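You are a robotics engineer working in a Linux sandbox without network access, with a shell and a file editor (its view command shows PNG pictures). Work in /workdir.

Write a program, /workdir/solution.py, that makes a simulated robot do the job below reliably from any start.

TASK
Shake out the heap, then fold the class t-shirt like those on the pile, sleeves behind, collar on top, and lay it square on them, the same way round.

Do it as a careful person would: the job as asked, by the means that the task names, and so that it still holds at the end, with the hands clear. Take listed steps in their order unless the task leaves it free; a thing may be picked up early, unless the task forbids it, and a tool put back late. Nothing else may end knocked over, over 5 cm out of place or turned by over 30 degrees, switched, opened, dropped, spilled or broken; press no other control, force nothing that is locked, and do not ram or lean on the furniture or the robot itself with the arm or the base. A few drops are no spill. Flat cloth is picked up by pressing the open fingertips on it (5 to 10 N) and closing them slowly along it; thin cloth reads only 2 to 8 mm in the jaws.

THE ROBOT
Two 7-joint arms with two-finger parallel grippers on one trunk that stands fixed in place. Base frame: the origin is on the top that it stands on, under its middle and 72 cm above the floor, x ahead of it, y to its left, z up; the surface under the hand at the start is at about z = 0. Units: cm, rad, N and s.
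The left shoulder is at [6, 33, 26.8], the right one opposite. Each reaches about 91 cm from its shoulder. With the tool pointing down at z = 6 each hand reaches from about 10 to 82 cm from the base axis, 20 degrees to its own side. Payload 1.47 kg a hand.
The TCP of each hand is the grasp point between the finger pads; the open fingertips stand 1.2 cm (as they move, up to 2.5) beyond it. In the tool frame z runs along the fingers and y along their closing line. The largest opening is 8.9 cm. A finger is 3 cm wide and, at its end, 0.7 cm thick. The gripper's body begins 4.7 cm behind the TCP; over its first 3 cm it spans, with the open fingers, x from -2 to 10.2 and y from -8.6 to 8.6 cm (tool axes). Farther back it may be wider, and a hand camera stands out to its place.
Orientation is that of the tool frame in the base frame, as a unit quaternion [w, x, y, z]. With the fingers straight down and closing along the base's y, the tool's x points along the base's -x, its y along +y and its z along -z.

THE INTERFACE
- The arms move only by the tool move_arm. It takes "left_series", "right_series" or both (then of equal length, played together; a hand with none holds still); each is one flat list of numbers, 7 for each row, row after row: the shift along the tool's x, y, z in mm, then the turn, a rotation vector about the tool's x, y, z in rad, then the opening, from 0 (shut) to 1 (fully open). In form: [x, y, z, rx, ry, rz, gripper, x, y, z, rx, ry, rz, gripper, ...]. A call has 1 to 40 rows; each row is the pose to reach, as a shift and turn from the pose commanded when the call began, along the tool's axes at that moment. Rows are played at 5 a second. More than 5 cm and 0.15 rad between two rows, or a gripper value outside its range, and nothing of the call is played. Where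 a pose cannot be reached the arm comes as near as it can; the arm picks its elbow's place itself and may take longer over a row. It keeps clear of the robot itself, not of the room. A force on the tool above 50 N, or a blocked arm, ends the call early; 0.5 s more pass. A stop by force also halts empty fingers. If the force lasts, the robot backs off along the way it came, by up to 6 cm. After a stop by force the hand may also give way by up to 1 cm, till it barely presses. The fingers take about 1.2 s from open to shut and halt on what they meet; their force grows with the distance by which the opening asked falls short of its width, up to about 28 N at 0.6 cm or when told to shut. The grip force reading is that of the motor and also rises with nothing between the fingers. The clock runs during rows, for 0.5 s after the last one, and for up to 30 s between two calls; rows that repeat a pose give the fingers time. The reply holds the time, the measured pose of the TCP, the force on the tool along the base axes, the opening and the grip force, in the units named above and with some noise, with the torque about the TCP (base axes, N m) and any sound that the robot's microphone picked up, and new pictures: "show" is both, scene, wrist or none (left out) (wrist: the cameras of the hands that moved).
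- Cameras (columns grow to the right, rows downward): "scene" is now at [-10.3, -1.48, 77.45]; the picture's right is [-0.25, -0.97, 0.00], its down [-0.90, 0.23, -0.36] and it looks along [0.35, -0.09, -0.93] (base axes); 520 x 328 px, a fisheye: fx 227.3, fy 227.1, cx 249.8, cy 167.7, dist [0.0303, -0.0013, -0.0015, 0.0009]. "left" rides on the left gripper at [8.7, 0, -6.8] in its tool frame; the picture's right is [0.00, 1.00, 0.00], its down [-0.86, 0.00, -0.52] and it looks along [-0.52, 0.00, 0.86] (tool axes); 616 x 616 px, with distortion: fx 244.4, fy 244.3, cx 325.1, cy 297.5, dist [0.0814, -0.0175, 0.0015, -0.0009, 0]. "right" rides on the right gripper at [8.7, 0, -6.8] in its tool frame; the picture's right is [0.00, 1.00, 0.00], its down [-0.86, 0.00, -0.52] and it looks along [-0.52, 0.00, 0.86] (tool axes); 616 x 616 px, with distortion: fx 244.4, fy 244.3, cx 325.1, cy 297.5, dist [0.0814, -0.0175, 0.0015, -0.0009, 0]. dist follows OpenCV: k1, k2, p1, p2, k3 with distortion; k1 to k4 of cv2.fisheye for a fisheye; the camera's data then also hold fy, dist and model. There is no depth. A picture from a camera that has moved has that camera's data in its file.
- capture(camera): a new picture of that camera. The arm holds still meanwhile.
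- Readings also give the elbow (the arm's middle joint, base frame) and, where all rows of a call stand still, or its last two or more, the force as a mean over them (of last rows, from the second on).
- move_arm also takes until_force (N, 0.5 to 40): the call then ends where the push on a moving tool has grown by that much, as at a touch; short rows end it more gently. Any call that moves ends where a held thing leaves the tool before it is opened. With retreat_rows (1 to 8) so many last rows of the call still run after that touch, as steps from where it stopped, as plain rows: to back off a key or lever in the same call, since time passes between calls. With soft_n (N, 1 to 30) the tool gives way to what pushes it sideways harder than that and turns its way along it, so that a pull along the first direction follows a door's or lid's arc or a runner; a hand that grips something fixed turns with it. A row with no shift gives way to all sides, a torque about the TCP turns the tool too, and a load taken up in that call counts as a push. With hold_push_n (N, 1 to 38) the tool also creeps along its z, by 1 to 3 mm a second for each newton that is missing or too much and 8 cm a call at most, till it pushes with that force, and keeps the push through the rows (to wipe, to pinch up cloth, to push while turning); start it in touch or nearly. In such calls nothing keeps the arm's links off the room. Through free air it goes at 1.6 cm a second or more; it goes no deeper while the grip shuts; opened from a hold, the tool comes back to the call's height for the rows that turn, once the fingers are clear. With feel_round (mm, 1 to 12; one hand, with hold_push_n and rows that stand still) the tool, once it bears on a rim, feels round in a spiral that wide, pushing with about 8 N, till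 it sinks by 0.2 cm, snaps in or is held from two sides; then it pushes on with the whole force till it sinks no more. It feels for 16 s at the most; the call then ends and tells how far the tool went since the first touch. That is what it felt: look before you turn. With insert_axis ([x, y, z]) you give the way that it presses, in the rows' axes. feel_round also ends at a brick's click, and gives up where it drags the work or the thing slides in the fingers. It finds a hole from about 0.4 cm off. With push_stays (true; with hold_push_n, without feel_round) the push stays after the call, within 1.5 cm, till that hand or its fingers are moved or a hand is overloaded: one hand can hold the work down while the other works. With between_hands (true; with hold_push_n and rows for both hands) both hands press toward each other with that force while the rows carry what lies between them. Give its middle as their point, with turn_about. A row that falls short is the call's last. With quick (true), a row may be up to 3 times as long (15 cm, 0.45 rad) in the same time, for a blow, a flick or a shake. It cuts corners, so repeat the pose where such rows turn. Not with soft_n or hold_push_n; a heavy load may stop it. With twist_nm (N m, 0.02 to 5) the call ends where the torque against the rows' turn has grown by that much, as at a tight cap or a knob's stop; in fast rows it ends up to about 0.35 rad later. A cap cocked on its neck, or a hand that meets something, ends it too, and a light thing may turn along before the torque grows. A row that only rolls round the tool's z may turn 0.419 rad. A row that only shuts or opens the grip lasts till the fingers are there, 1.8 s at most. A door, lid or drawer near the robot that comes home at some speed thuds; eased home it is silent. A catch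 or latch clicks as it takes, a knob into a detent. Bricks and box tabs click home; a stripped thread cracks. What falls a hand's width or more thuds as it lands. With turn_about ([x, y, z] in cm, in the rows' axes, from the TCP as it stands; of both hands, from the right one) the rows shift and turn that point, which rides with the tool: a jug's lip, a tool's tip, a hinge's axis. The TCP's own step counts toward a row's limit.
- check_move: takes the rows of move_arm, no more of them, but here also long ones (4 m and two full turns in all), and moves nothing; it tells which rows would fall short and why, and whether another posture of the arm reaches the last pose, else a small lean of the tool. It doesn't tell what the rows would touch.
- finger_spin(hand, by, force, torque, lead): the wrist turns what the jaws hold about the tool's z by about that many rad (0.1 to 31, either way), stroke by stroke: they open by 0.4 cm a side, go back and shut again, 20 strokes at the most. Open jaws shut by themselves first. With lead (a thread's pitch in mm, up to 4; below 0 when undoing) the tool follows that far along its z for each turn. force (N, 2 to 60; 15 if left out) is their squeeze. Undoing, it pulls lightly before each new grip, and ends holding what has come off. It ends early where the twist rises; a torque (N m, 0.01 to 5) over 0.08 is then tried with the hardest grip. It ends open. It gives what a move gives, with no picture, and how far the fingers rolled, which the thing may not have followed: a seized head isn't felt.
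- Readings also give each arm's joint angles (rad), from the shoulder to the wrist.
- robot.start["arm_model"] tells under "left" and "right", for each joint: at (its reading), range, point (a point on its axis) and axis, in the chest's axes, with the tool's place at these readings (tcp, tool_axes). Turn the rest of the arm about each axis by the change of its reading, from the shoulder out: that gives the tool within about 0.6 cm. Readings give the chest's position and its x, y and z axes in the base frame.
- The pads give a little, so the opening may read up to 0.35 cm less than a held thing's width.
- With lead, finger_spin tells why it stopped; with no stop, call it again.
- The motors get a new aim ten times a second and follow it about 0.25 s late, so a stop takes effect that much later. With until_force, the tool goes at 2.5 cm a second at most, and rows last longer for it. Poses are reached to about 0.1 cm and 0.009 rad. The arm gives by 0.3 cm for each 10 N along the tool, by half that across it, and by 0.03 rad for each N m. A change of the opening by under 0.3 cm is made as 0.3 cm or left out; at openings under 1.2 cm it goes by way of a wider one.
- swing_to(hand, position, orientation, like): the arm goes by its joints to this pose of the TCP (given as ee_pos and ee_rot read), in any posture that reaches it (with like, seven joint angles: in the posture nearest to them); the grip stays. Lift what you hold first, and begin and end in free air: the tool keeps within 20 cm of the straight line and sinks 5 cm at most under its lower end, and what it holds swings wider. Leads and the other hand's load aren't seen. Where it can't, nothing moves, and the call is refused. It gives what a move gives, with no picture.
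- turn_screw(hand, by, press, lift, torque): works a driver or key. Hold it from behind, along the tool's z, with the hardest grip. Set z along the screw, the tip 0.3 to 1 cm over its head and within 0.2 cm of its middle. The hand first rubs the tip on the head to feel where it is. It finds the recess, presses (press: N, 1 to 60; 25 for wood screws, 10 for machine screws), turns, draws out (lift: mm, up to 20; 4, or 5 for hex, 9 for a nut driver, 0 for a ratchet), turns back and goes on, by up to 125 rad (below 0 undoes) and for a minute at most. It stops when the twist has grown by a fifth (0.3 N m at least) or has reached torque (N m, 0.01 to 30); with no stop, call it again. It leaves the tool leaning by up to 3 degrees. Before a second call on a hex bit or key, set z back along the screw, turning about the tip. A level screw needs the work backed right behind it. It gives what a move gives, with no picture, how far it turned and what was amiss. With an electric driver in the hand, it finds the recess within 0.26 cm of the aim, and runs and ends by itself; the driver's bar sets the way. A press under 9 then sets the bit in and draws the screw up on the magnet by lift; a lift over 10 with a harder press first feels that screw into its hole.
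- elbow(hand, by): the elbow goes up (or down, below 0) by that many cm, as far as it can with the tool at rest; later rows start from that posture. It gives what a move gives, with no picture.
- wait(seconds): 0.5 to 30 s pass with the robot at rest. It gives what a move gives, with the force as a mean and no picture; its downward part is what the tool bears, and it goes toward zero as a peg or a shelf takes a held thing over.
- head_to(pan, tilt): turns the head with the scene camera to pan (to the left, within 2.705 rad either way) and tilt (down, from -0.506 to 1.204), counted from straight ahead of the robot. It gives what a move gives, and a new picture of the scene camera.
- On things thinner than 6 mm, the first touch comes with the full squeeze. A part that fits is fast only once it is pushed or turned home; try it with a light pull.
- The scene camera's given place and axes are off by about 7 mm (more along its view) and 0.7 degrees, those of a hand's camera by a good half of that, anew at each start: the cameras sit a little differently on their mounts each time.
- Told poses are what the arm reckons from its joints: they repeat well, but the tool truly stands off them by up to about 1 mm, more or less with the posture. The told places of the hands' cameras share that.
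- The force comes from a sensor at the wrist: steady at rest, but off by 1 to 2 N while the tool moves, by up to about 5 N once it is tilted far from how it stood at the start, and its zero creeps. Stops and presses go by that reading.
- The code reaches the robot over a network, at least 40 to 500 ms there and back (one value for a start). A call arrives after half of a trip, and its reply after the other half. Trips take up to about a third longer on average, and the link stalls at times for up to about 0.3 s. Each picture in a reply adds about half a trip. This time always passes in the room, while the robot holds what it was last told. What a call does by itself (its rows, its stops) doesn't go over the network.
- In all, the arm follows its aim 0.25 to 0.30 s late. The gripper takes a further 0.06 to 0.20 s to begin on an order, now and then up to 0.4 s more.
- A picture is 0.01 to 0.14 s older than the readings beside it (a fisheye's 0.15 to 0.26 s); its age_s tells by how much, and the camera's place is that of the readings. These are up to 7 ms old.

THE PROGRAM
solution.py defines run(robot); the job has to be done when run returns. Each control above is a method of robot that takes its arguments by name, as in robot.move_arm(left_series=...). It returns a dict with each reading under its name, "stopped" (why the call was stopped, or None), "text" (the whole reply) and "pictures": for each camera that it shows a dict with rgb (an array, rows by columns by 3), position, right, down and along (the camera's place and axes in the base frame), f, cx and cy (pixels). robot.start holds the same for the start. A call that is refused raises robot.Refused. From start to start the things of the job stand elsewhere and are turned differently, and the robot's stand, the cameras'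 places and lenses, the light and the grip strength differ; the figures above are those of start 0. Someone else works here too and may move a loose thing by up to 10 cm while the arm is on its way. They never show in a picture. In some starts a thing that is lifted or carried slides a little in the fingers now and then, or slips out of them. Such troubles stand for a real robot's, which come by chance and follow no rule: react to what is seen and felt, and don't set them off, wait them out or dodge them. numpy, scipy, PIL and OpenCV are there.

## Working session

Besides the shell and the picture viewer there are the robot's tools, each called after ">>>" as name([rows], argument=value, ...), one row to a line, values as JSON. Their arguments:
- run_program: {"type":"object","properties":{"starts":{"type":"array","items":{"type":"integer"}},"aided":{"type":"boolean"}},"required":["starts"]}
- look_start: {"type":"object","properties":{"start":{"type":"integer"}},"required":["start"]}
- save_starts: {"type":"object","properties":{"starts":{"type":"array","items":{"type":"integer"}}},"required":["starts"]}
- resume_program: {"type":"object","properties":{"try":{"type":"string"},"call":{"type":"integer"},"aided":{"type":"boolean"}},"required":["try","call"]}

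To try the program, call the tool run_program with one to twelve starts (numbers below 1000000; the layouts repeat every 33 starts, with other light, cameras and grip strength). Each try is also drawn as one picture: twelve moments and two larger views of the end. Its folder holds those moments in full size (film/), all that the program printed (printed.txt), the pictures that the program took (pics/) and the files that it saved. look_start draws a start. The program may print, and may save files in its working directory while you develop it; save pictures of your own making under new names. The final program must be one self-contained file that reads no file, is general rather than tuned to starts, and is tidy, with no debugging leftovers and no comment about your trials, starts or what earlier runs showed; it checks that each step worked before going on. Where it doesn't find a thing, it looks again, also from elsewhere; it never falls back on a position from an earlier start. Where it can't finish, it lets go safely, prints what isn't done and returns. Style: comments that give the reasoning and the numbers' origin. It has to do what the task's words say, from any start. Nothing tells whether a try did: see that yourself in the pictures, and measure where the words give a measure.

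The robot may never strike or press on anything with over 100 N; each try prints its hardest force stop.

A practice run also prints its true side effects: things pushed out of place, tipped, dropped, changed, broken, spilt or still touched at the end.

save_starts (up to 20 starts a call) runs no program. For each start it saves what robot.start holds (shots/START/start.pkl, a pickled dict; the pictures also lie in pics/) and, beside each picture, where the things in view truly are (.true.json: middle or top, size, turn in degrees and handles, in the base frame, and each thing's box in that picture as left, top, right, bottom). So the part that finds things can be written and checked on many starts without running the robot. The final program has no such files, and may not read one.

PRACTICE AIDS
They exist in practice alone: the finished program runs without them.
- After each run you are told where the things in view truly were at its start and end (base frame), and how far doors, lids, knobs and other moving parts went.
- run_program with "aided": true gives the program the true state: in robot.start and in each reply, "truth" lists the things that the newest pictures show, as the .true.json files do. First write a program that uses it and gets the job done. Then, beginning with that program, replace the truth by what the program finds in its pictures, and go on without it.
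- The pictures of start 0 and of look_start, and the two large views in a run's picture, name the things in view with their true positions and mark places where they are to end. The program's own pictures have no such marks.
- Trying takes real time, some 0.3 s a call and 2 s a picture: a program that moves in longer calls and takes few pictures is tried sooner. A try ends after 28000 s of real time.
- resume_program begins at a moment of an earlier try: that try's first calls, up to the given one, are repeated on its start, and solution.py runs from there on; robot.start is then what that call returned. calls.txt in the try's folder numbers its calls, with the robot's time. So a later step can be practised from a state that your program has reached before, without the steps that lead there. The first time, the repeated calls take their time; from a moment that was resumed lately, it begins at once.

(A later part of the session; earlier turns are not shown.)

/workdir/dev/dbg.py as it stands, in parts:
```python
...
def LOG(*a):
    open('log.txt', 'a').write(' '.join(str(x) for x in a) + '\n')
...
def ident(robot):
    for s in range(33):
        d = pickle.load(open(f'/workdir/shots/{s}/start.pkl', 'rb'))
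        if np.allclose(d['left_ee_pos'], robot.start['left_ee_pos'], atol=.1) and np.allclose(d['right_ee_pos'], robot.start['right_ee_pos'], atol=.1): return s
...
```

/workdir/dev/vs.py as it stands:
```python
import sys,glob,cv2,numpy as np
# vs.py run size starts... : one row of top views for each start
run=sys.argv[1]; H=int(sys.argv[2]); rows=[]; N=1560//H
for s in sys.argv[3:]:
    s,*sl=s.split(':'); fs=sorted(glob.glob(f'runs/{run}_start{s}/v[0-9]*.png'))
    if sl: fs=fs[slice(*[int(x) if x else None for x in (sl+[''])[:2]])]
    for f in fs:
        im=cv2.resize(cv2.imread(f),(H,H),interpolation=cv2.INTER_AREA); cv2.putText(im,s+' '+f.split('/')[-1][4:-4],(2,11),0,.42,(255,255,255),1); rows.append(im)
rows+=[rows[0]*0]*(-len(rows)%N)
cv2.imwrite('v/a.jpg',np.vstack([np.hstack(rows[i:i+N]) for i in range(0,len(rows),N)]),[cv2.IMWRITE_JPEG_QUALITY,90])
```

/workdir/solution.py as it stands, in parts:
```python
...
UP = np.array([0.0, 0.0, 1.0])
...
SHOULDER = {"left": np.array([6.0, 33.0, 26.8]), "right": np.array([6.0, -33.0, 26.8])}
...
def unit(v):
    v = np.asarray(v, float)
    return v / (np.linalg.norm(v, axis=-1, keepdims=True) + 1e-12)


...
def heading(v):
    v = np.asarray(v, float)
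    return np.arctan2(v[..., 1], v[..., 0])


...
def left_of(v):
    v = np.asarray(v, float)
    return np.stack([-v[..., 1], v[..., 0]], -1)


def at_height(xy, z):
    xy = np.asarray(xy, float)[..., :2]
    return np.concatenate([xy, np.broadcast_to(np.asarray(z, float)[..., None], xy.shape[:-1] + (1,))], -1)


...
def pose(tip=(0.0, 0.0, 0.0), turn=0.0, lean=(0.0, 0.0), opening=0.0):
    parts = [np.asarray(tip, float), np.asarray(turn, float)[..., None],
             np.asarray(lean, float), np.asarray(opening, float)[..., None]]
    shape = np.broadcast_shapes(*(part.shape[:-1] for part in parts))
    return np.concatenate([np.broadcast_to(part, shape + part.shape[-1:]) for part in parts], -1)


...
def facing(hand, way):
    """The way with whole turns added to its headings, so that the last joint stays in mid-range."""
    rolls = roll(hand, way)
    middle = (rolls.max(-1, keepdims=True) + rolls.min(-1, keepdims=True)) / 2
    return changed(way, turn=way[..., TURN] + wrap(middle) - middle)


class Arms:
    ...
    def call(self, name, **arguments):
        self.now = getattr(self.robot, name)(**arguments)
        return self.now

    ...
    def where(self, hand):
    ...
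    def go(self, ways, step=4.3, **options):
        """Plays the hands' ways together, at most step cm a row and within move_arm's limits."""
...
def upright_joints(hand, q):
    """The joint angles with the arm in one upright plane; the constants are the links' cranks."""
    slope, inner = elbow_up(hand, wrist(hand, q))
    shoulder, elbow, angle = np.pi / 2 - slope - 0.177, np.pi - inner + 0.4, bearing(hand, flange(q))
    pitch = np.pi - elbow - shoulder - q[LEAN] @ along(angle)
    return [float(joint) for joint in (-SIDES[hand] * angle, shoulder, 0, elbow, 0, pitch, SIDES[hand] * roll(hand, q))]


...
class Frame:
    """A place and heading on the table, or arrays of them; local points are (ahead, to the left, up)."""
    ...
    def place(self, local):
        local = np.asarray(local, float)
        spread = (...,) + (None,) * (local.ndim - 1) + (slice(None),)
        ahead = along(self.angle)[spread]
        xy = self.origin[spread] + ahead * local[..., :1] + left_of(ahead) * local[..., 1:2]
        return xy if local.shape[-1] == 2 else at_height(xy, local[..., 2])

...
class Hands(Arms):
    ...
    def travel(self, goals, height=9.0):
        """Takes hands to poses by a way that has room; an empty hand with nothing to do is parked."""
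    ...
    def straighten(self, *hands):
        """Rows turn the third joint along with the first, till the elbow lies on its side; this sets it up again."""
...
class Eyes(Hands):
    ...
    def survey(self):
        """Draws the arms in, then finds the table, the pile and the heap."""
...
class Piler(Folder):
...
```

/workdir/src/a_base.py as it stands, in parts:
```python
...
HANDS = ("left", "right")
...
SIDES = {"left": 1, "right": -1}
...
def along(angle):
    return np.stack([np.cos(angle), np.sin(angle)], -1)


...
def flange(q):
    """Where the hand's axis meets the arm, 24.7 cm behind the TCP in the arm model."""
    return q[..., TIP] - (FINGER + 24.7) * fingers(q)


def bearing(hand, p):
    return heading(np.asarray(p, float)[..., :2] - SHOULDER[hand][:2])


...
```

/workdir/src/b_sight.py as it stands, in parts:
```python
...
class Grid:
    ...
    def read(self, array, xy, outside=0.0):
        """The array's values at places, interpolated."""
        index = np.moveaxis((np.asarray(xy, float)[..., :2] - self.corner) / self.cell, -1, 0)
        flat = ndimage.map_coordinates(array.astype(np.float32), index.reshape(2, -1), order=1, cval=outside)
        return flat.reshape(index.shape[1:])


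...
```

View /workdir/v/a.jpg

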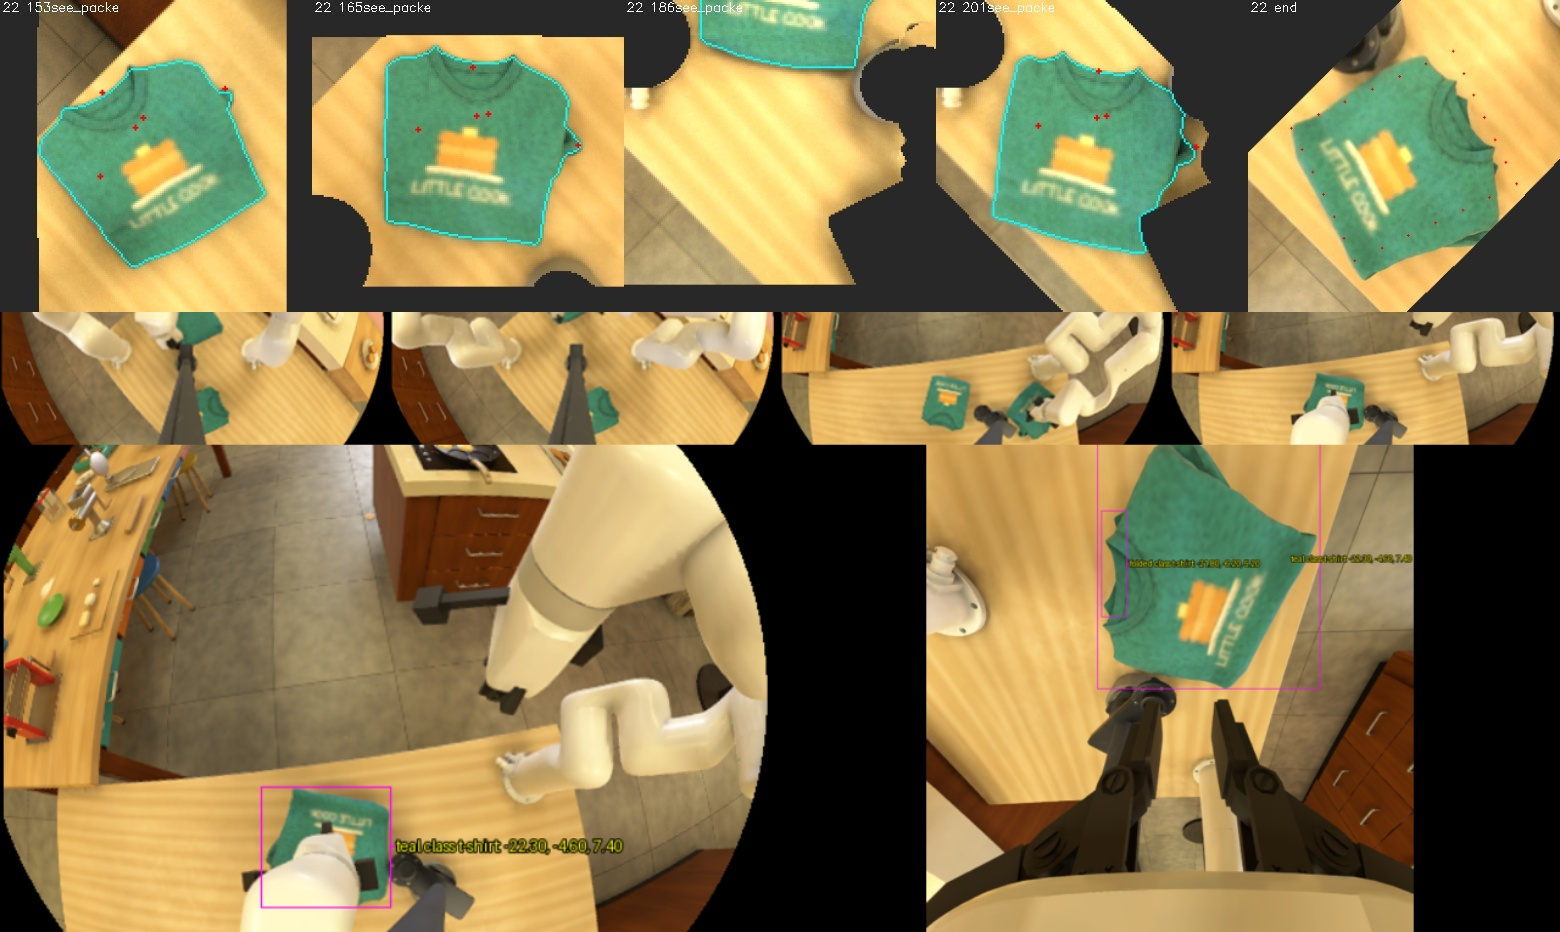

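```bash
cd /workdir; cp -r src old/src022; cat > dev/e14.py <<'E'

@guarded
def run(robot):
    j = Piler(robot); sid = ident(robot); j.survey()
    V = {0: [('none', 0, 1), ('swing', .5, 1), ('swing', -.5, 1)], 2: [('elbow', -3, 1), ('elbow', -6, 1), ('elbow', -1.5, 1)],
         7: [('swing', -.3, 1), ('swing', -.8, 1), ('swing', .8, 1)], 11: [('none', 0, -1), ('swing', .5, -1), ('swing', -.5, -1)],
         14: [('elbow', -3, -1), ('elbow', -6, -1), ('swing', .8, -1)]}[sid]
    h = 'left'; g = Frame(unit(SHOULDER[h][:2]) * 15.7, heading(left_of(SHOULDER[h][:2])))
    for kind, amount, d in V:
        LOG('VARIANT', kind, amount, d)
        try:
            way = facing(h, pose(at_height(g.place([(a * d, 0) for a in np.linspace(-15, 15, 13)]), .8), g.angle + np.pi, opening=7))
            j.travel({h: way[0] + pose(9 * UP)}); j.straighten(h)
            if kind == 'swing':
                like = np.add(upright_joints(h, j.where(h)), np.array([1, 0, -1.5, 0, -1.3, 0, 0.8]) * amount)
                j.call('swing_to', hand=h, position=j.now[h + '_ee_pos'], orientation=j.now[h + '_ee_rot'], like=like.tolist())
            if kind == 'elbow': j.call('elbow', hand=h, by=amount)
            j.go({h: way[:1]}); LOG('   elbow', j.now[h + '_elbow'])
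            for k in (1, 5, 9):
                j.go({h: way[k:k + 4]}, step=2); LOG('   elbow', j.now[h + '_elbow'])
            j.go({h: j.where(h) + pose([12 * UP])})
        except (Setback, robot.Refused) as e: LOG('FAIL', e)
E
cat src/*.py dev/dbg.py dev/e14.py > solution.py
```

```text
(no output)
```

>>> run_program(starts=[0,2,7,11,14])

```text
start 0: the program ran to its end; ended at 79 s after 43 calls; force stops 0; side effects: none; picture: runs/023_start0/film.png
truly, at the start (base frame, cm): teal class t-shirt middle [43.2, -37.4, 3.2], its own corners (two of the hem, then the upper outer ends) [[49.1, -32.0, 0.1], [44.0, -37.2, 0.1], [33.1, -32.9, 0.1], [52.3, -39.9, 0.1]], the middle of its top edge [35.3, -40.9, 0.5], 21% lying open; folded class t-shirt middle [29.6, -9.4, 5.2], turned 141.0 degrees; folded class t-shirt middle [29.7, -9.9, 3.1], turned 142.0 degrees; folded class t-shirt middle [29.1, -9.9, 1.0], turned 140.0 degrees
truly, at the end (base frame, cm): teal class t-shirt middle [43.2, -37.4, 3.2], its own corners (two of the hem, then the upper outer ends) [[49.1, -32.0, 0.1], [44.0, -37.2, 0.1], [33.1, -32.9, 0.1], [52.3, -39.9, 0.1]], the middle of its top edge [35.3, -40.9, 0.5], 21% lying open

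start 2: the program ran to its end; ended at 77 s after 44 calls; force stops 0; side effects: none; picture: runs/023_start2/film.png
truly, at the start (base frame, cm): teal class t-shirt middle [39.4, -45.2, 3.2], its own corners (two of the hem, then the upper outer ends) [[43.9, -38.6, 0.1], [40.1, -44.8, 0.1], [28.5, -43.0, 0.1], [48.8, -45.6, 0.1]], the middle of its top edge [32.4, -50.4, 0.5], 21% lying open; folded class t-shirt middle [29.7, -10.8, 5.2], turned 143.0 degrees; folded class t-shirt middle [29.9, -11.3, 3.1], turned 143.0 degrees; folded class t-shirt middle [29.3, -11.4, 1.0], turned 142.0 degrees
truly, at the end (base frame, cm): teal class t-shirt middle [39.4, -45.2, 3.2], its own corners (two of the hem, then the upper outer ends) [[43.9, -38.6, 0.1], [40.1, -44.8, 0.1], [28.5, -43.0, 0.1], [48.8, -45.6, 0.1]], the middle of its top edge [32.4, -50.4, 0.5], 21% lying open

start 7: the program ran to its end; ended at 91 s after 46 calls; force stops 0; side effects: none; picture: runs/023_start7/film.png
truly, at the start (base frame, cm): teal class t-shirt middle [36.9, -43.7, 3.2], its own corners (two of the hem, then the upper outer ends) [[41.4, -37.1, 0.1], [37.6, -43.3, 0.1], [26.1, -41.5, 0.1], [46.4, -44.0, 0.1]], the middle of its top edge [30.0, -48.9, 0.5], 20% lying open; folded class t-shirt middle [33.3, -6.2, 5.2], turned 124.0 degrees; folded class t-shirt middle [32.8, -5.7, 3.1], turned 124.0 degrees; folded class t-shirt middle [32.4, -5.7, 1.0], turned 123.0 degrees
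truly, at the end (base frame, cm): teal class t-shirt middle [36.9, -43.7, 3.2], its own corners (two of the hem, then the upper outer ends) [[41.4, -37.1, 0.1], [37.6, -43.3, 0.1], [26.1, -41.5, 0.1], [46.4, -44.0, 0.1]], the middle of its top edge [30.0, -48.9, 0.5], 20% lying open

start 11: the program ran to its end; ended at 87 s after 48 calls; force stops 0; side effects: none; picture: runs/023_start11/film.png
truly, at the start (base frame, cm): teal class t-shirt middle [41.8, -46.4, 3.2], its own corners (two of the hem, then the upper outer ends) [[48.6, -42.3, 0.1], [42.6, -46.4, 0.1], [32.8, -40.1, 0.1], [50.3, -50.6, 0.1]], the middle of its top edge [33.4, -48.4, 0.5], 20% lying open; folded class t-shirt middle [32.5, -5.8, 5.2], turned 127.0 degrees; folded class t-shirt middle [32.0, -5.4, 3.1], turned 127.0 degrees; folded class t-shirt middle [31.4, -5.3, 1.0], turned 126.0 degrees
truly, at the end (base frame, cm): teal class t-shirt middle [41.8, -46.4, 3.2], its own corners (two of the hem, then the upper outer ends) [[48.6, -42.3, 0.1], [42.6, -46.4, 0.1], [32.8, -40.1, 0.1], [50.3, -50.6, 0.1]], the middle of its top edge [33.4, -48.4, 0.5], 20% lying open; folded class t-shirt middle [32.5, -5.8, 5.2], turned 127.0 degrees; folded class t-shirt middle [32.0, -5.4, 3.1], turned 127.0 degrees; folded class t-shirt middle [31.4, -5.3, 1.0], turned 126.0 degrees

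start 14: the program ran to its end; ended at 83 s after 45 calls; force stops 0; side effects: none; picture: runs/023_start14/film.png
truly, at the start (base frame, cm): teal class t-shirt middle [41.9, -47.0, 3.2], its own corners (two of the hem, then the upper outer ends) [[48.0, -42.0, 0.1], [42.6, -46.9, 0.1], [32.1, -41.9, 0.1], [50.9, -50.0, 0.1]], the middle of its top edge [33.8, -50.1, 0.5], 21% lying open; folded class t-shirt middle [30.4, -9.6, 5.2], turned 134.0 degrees; folded class t-shirt middle [30.2, -9.7, 3.1], turned 135.0 degrees; folded class t-shirt middle [29.7, -9.6, 1.0], turned 133.0 degrees
truly, at the end (base frame, cm): teal class t-shirt middle [41.9, -47.0, 3.2], its own corners (two of the hem, then the upper outer ends) [[48.0, -42.0, 0.1], [42.6, -46.9, 0.1], [32.1, -41.9, 0.1], [50.9, -50.0, 0.1]], the middle of its top edge [33.8, -50.1, 0.5], 21% lying open; folded class t-shirt middle [30.4, -9.6, 5.2], turned 134.0 degrees; folded class t-shirt middle [30.2, -9.7, 3.1], turned 135.0 degrees; folded class t-shirt middle [29.7, -9.6, 1.0], turned 133.0 degrees
```

```bash
cd /workdir; for s in 0 2 7 11 14; do echo == $s; sed -n '/VARIANT/,$p' runs/023_start$s/log.txt | grep -v 'follow\|straighten' | sed -e 's/ R [-0-9.,]* w.* q[-0-9.,]*//; s/^[0-9]* \[[^]]*\] [a-z<]* L//; s/left hand out of reach, approached as far as the arm can//; s/,-*0.0,-*0.0 w[0-9.]* F[-0-9]*//; s/the arm would meet the robot.s//' | cut -c1-120 | tr '\n' '|' | sed 's/|VARIANT/\nVARIANT/g; s/   elbow/ e/g' | tr -s ' '; echo; done
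```

```text
== 0
VARIANT none 0 1| 17.5,12.8,0.7,-0.2 q0.7,-0.4,0.4,3.1,0.4,0.5,0.6 | e [-0.3, 35.7, 55.81]| 8.7,14.4,0.9,-0.2 q2.1,-0.9,-1.1,3.1,-1.1,0.9,1.9 : row 8 (row 8: body; short by 0.9 cm and 0.0 rad)| e [20.7, 49.71, 46.62]| -2.1,16.3,0.8,-0.2 q2.8,-1.3,-1.4,3.1,-1.3,1.3,2.6 | e [33.9, 37.21, 36.29]| -12.0,18.1,0.7,-0.2 q3.1,-0.5,-0.8,3.0,-0.7,0.5,2.7 | e [16.18, 29.89, 54.62]| -11.9,18.1,12.7,-0.2 q2.8,-0.9,-0.3,2.9,-0.3,1.1,2.5 
VARIANT swing 0.5 1| 17.6,12.8,9.7,-0.2 q1.7,-0.9,-0.7,2.9,-0.6,1.1,1.3 | 17.6,12.8,0.8,-0.2 q1.7,-0.5,-0.9,3.0,-0.8,0.6,1.4 | e [11.7, 43.2, 54.2]| 7.7,14.5,0.7,-0.2 q2.2,-1.0,-1.2,3.2,-1.2,1.0,2.0 | e [23.6, 50.0, 43.69]| -2.0,16.4,0.7,-0.2 q2.8,-1.3,-1.4,3.1,-1.4,1.3,2.6 | e [33.89, 37.3, 36.31]| -12.0,18.1,0.8,-0.2 q3.1,-0.5,-0.8,3.0,-0.7,0.5,2.7 | e [16.41, 29.8, 54.5]| -12.0,18.1,12.9,-0.2 q2.8,-0.9,-0.3,2.9,-0.3,1.1,2.5 
VARIANT swing -0.5 1| 17.5,12.8,9.8,-0.2 q0.5,-0.9,0.6,2.9,0.5,1.0,0.5 | 17.5,12.8,0.8,-0.2 q0.6,-0.4,0.7,3.1,0.6,0.5,0.5 | e [-3.11, 34.7, 55.08]| 10.1,14.0,0.8,-0.2 q1.9,-0.8,-0.9,3.2,-1.0,0.7,1.7 : row 7 (row 7: body; short by 1.2 cm and 0.0 rad)| e [15.89, 48.3, 50.3]| -2.1,16.4,0.8,-0.2 q2.8,-1.2,-1.3,3.1,-1.3,1.3,2.6 | e [33.51, 37.41, 37.21]| -12.0,18.2,0.8,-0.2 q3.1,-0.5,-0.8,3.0,-0.7,0.5,2.7 | e [16.28, 29.9, 54.5]| -11.9,18.2,12.8,-0.2 q2.8,-0.9,-0.3,2.9,-0.3,1.1,2.5 |
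== 2
VARIANT elbow -3 1| 17.6,12.8,9.8,-0.2 q0.5,-0.9,0.6,2.9,0.5,1.0,0.5 | 17.6,12.8,0.8,-0.2 q0.6,-0.4,0.7,3.1,0.6,0.5,0.5 | e [-2.88, 34.71, 55.09]| 10.7,14.0,0.8,-0.2 q1.8,-0.7,-0.8,3.2,-0.8,0.7,1.6 : row 6 (row 6: body; short by 0.5 cm and 0.0 rad)| e [13.29, 47.3, 51.89]| -2.1,16.5,0.7,-0.2 q2.8,-1.3,-1.4,3.1,-1.4,1.3,2.6 | e [34.11, 37.1, 35.7]| -11.9,18.1,0.7,-0.2 q3.1,-0.5,-0.8,3.0,-0.7,0.5,2.7 | e [16.3, 29.9, 54.6]| -12.0,18.0,12.8,-0.2 q2.8,-0.9,-0.3,2.9,-0.3,1.1,2.5 
VARIANT elbow -6 1| 17.6,12.8,9.8,-0.2 q1.8,-1.0,-0.8,2.9,-0.7,1.2,1.5 | 17.5,12.8,0.8,-0.2 q1.9,-0.7,-1.2,3.0,-1.0,0.7,1.5 | e [16.38, 46.52, 51.21]| 7.7,14.5,0.8,-0.2 q2.2,-1.1,-1.2,3.2,-1.3,1.1,2.0 | e [24.41, 50.91, 41.9]| -2.0,16.3,0.7,-0.2 q2.8,-1.3,-1.4,3.1,-1.3,1.3,2.6 | e [33.81, 37.28, 36.5]| -12.0,18.2,0.9,-0.2 q3.1,-0.5,-0.8,3.0,-0.7,0.5,2.7 | e [16.49, 29.9, 54.5]| -12.0,18.1,12.8,-0.2 q2.8,-0.9,-0.3,2.9,-0.3,1.1,2.5 
VARIANT elbow -1.5 1| 17.6,12.8,9.8,-0.2 q1.5,-0.8,-0.5,3.0,-0.4,1.0,1.2 | 17.6,12.9,0.8,-0.2 q1.5,-0.4,-0.6,3.1,-0.5,0.5,1.2 | e [8.2, 41.01, 55.4]| 7.7,14.4,0.8,-0.2 q2.1,-1.0,-1.2,3.1,-1.2,1.0,2.0 | e [22.72, 49.81, 44.89]| -2.1,16.3,0.8,-0.2 q2.8,-1.3,-1.4,3.1,-1.4,1.3,2.6 | e [33.89, 37.01, 36.2]| -12.0,18.2,0.8,-0.2 q3.1,-0.5,-0.8,3.0,-0.7,0.5,2.7 | e [16.71, 29.9, 54.41]| -12.0,18.2,12.8,-0.2 q2.8,-0.9,-0.3,2.9,-0.3,1.1,2.5 |
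== 7
VARIANT swing -0.3 1| 17.6,12.7,9.8,-0.2 q0.7,-0.8,0.4,3.0,0.3,1.0,0.6 | 17.4,12.8,0.8,-0.2 q0.7,-0.4,0.5,3.1,0.4,0.5,0.6 | e [-1.12, 35.59, 55.61]| 8.8,14.3,0.8,-0.2 q2.1,-0.9,-1.1,3.1,-1.1,0.9,1.9 : row 8 (row 8: body; short by 1.1 cm and 0.0 rad)| e [19.7, 49.29, 47.6]| -2.1,16.2,0.8,-0.2 q2.8,-1.2,-1.3,3.1,-1.3,1.2,2.6 | e [33.4, 37.51, 37.61]| -12.0,18.2,0.8,-0.2 q3.1,-0.5,-0.8,3.0,-0.7,0.5,2.7 | e [16.39, 29.9, 54.5]| -11.9,18.2,12.8,-0.2 q2.8,-0.9,-0.3,2.9,-0.3,1.1,2.5 
VARIANT swing -0.8 1| 17.6,12.9,9.8,-0.2 q0.2,-1.1,0.9,2.9,0.8,1.3,0.2 | 17.5,12.7,0.8,-0.2 q0.6,-0.4,0.7,3.1,0.6,0.5,0.5 | e [-2.8, 34.61, 55.18]| 9.9,14.2,0.8,-0.2 q1.9,-0.8,-1.0,3.2,-1.0,0.8,1.8 : row 7 (row 7: body; short by 0.9 cm and 0.0 rad)| e [16.3, 48.2, 50.2]| -2.1,16.3,0.8,-0.2 q2.8,-1.2,-1.3,3.1,-1.3,1.2,2.6 | e [32.89, 37.21, 38.9]| -12.0,18.1,0.8,-0.2 q3.1,-0.5,-0.8,3.0,-0.7,0.5,2.7 | e [16.4, 29.9, 54.51]| -12.0,18.1,12.8,-0.2 q2.8,-0.9,-0.3,2.9,-0.3,1.1,2.5 
VARIANT swing 0.8 1| 17.6,12.8,9.8,-0.2 q1.8,-1.0,-0.8,2.9,-0.7,1.2,1.5 | 17.5,12.8,0.8,-0.2 q1.9,-0.6,-1.1,3.0,-1.0,0.7,1.5 | e [15.63, 46.1, 51.82]| 7.7,14.5,0.8,-0.2 q2.2,-1.1,-1.2,3.1,-1.2,1.1,2.0 | e [24.49, 50.4, 42.41]| -2.1,16.4,0.7,-0.2 q2.8,-1.3,-1.4,3.1,-1.4,1.3,2.6 | e [34.3, 37.09, 34.91]| -12.0,18.0,0.9,-0.2 q3.1,-0.5,-0.8,3.0,-0.7,0.5,2.7 | e [16.39, 29.91, 54.49]| -12.0,17.9,12.9,-0.2 q2.8,-0.9,-0.3,2.9,-0.3,1.1,2.5 |
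== 11
VARIANT none 0 -1| -11.9,18.2,0.8,-0.2 q2.2,-0.4,0.4,3.1,0.3,0.5,2.1 | e [8.08, 39.42, 55.8]| -5.3,16.9,0.7,-0.2 q2.7,-0.7,-0.9,3.2,-0.9,0.7,2.5 : row 6 (row 6: body; short by 0.6 cm and 0.0 rad)| e [22.6, 36.51, 51.31]| 7.7,14.5,0.8,-0.2 q2.3,-1.3,-1.4,3.1,-1.4,1.3,2.1 | e [28.3, 51.09, 34.59]| 17.6,12.7,0.8,-0.2 q2.1,-1.3,-1.5,3.0,-1.4,1.4,1.8 | e [25.6, 54.19, 34.08]| 17.5,12.7,12.9,-0.2 q2.2,-1.4,-0.9,2.8,-0.9,1.6,1.7 
VARIANT swing 0.5 -1| -12.0,18.1,9.8,-0.2 q2.9,-0.8,-0.5,3.0,-0.5,1.0,2.6 | -11.8,18.2,0.8,-0.2 q2.8,-0.4,-0.4,3.1,-0.4,0.5,2.5 | e [13.21, 33.41, 55.7]| -2.2,16.3,0.8,-0.2 q2.7,-1.0,-1.2,3.2,-1.2,1.0,2.5 | e [29.11, 38.81, 44.61]| 7.8,14.5,0.8,-0.2 q2.3,-1.4,-1.4,3.1,-1.4,1.4,2.1 | e [28.59, 50.91, 34.09]| 17.6,12.8,0.7,-0.2 q2.1,-1.4,-1.5,3.0,-1.4,1.4,1.8 | e [25.71, 54.2, 33.5]| 17.5,12.8,12.7,-0.2 q2.2,-1.4,-1.0,2.8,-0.9,1.6,1.7 
VARIANT swing -0.5 -1| -12.0,18.2,9.9,-0.2 q1.9,-0.9,0.7,2.9,0.6,1.1,1.8 | -12.0,18.2,0.8,-0.2 q2.0,-0.4,0.7,3.1,0.6,0.5,1.9 | e [6.1, 42.21, 55.12]| -4.6,16.7,0.7,-0.2 q2.7,-0.7,-1.0,3.1,-1.0,0.7,2.5 : row 7 (row 7: body; short by 1.3 cm and 0.0 rad)| e [23.8, 36.61, 50.41]| 7.8,14.6,0.8,-0.2 q2.3,-1.3,-1.4,3.1,-1.4,1.3,2.1 | e [28.29, 51.09, 34.59]| 17.5,12.8,0.8,-0.2 q2.2,-1.3,-1.5,3.0,-1.4,1.4,1.8 | e [25.91, 53.91, 34.21]| 17.5,12.8,12.8,-0.2 q2.2,-1.4,-0.9,2.8,-0.9,1.6,1.7 |
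== 14
VARIANT elbow -3 -1| -11.9,18.1,9.8,-0.2 q1.9,-0.9,0.6,2.9,0.5,1.0,1.9 | -12.0,18.2,0.9,-0.2 q2.0,-0.4,0.7,3.0,0.6,0.5,1.9 | e [6.11, 42.22, 55.11]| -5.1,16.8,0.6,-0.2 q2.6,-0.7,-0.8,3.2,-0.8,0.6,2.5 : row 6 (row 6: body; short by 0.5 cm and 0.0 rad)| e [21.21, 37.0, 52.1]| 7.7,14.6,0.8,-0.2 q2.3,-1.4,-1.4,3.1,-1.4,1.4,2.1 | e [28.78, 51.28, 32.59]| 17.6,12.8,0.8,-0.2 q2.1,-1.4,-1.5,2.9,-1.4,1.4,1.8 | e [26.19, 54.21, 32.1]| 17.5,12.7,12.9,-0.2 q2.2,-1.5,-1.0,2.8,-1.0,1.6,1.8 
VARIANT elbow -6 -1| -12.0,18.0,9.8,-0.2 q1.7,-1.0,0.8,2.9,0.7,1.1,1.7 | -12.0,18.1,0.8,-0.2 q1.9,-0.4,0.7,3.0,0.6,0.5,1.9 | e [5.81, 42.31, 55.09]| -5.3,16.9,0.8,-0.2 q2.6,-0.7,-0.8,3.2,-0.8,0.7,2.5 : row 6 (row 6: body; short by 0.6 cm and 0.0 rad)| e [21.49, 37.1, 51.9]| 7.8,14.5,0.8,-0.2 q2.3,-1.4,-1.4,3.1,-1.4,1.4,2.1 | e [28.7, 51.09, 33.41]| 17.6,12.8,0.7,-0.2 q2.1,-1.4,-1.5,3.0,-1.4,1.4,1.8 | e [25.88, 54.3, 32.9]| 17.6,12.8,12.8,-0.2 q2.2,-1.4,-1.0,2.8,-1.0,1.6,1.7 
VARIANT swing 0.8 -1| -12.1,18.2,9.9,-0.2 q2.9,-0.8,-0.5,3.0,-0.5,1.0,2.6 | -11.8,18.2,0.8,-0.2 q2.7,-0.4,-0.4,3.1,-0.4,0.5,2.5 | e [12.99, 33.59, 55.7]| -2.2,16.3,0.8,-0.2 q2.7,-1.0,-1.2,3.1,-1.2,1.0,2.5 | e [29.81, 38.49, 43.92]| 7.8,14.6,0.8,-0.2 q2.3,-1.4,-1.4,3.1,-1.4,1.4,2.1 | e [28.78, 51.3, 32.29]| 17.7,12.8,0.9,-0.2 q2.1,-1.4,-1.5,3.0,-1.4,1.4,1.8 | e [26.0, 54.37, 32.19]| 17.6,12.8,12.9,-0.2 q2.2,-1.5,-0.9,2.8,-1.0,1.7,1.8 |
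```

```bash
cd /workdir; cat > /tmp/st.py <<'P'
import re,glob,numpy as np
exec(open('src/a_base.py').read())
def elb(h,q):
    s=SIDES[h]; d=along(-s*q[0]); x=29.3*np.sin(q[1])+5.25*np.cos(q[2])*np.cos(q[1]); y=-s*5.25*np.sin(q[2]); z=29.3*np.cos(q[1])-5.25*np.cos(q[2])*np.sin(q[1])
    return np.r_[x*d+y*left_of(d),z]
rows=[]
for f in glob.glob('runs/022_*/log.txt'):
    prev=None
    for l in open(f):
        m=re.match(r'\d+ \[.*?\] (\S+) L (\S+) w\S+ F\S+ q(\S+) R (\S+) w\S+ F\S+ q(\S+)',l)
        if not m: continue
        v=[np.array(eval(x)) for x in m.groups()[1:]]; cur={'left':(v[0],v[1]),'right':(v[2],v[3])}
        if m[1].startswith('straighten') and prev:
            ch={h:np.abs(cur[h][1]-prev[h][1]).max() for h in HANDS}; h=max(ch,key=ch.get)
            lat=lambda c:elb(h,c[1])[:2]@left_of(along(bearing(h,flange(np.r_[c[0],0]))))
            rows.append((ch[h],abs(lat(prev[h])),abs(lat(cur[h])),abs(prev[h][1][2]),abs(cur[h][1][2])))
        prev=cur
r=np.array(rows); print(len(r),'no change',np.mean(r[:,0]<.15))
r=r[r[:,0]>=.15]
for a,b in ((0,3),(3,5),(5,7),(7,9),(9,12),(12,16),(16,40)):
    k=(r[:,1]>=a)&(r[:,1]<b); print(a,b,k.sum(),r[k].mean(0).round(2),np.percentile(r[k,2],90).round(1))
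P
python3 /tmp/st.py; python3 dev/vs.py 022 390 4:4:5 22:4:5 1:4:6 13:5:6 0:-2 14:-3 3:4:5 5:5:6 15:-2
```

```text
470 no change 0.3425531914893617
0 3 1 [0.9  1.5  0.34 0.8  0.1 ] 0.3
3 5 11 [1.06 4.54 1.33 1.17 0.12] 2.5
5 7 57 [0.41 6.24 2.36 0.57 0.23] 4.0
7 9 67 [0.29 7.98 3.61 0.52 0.41] 5.6
9 12 67 [ 0.33 10.43  5.33  0.5   0.29] 7.1
12 16 50 [ 0.42 13.89  6.05  0.61  0.43] 8.8
16 40 56 [ 0.73 20.53  6.59  0.61  0.24] 9.6
```

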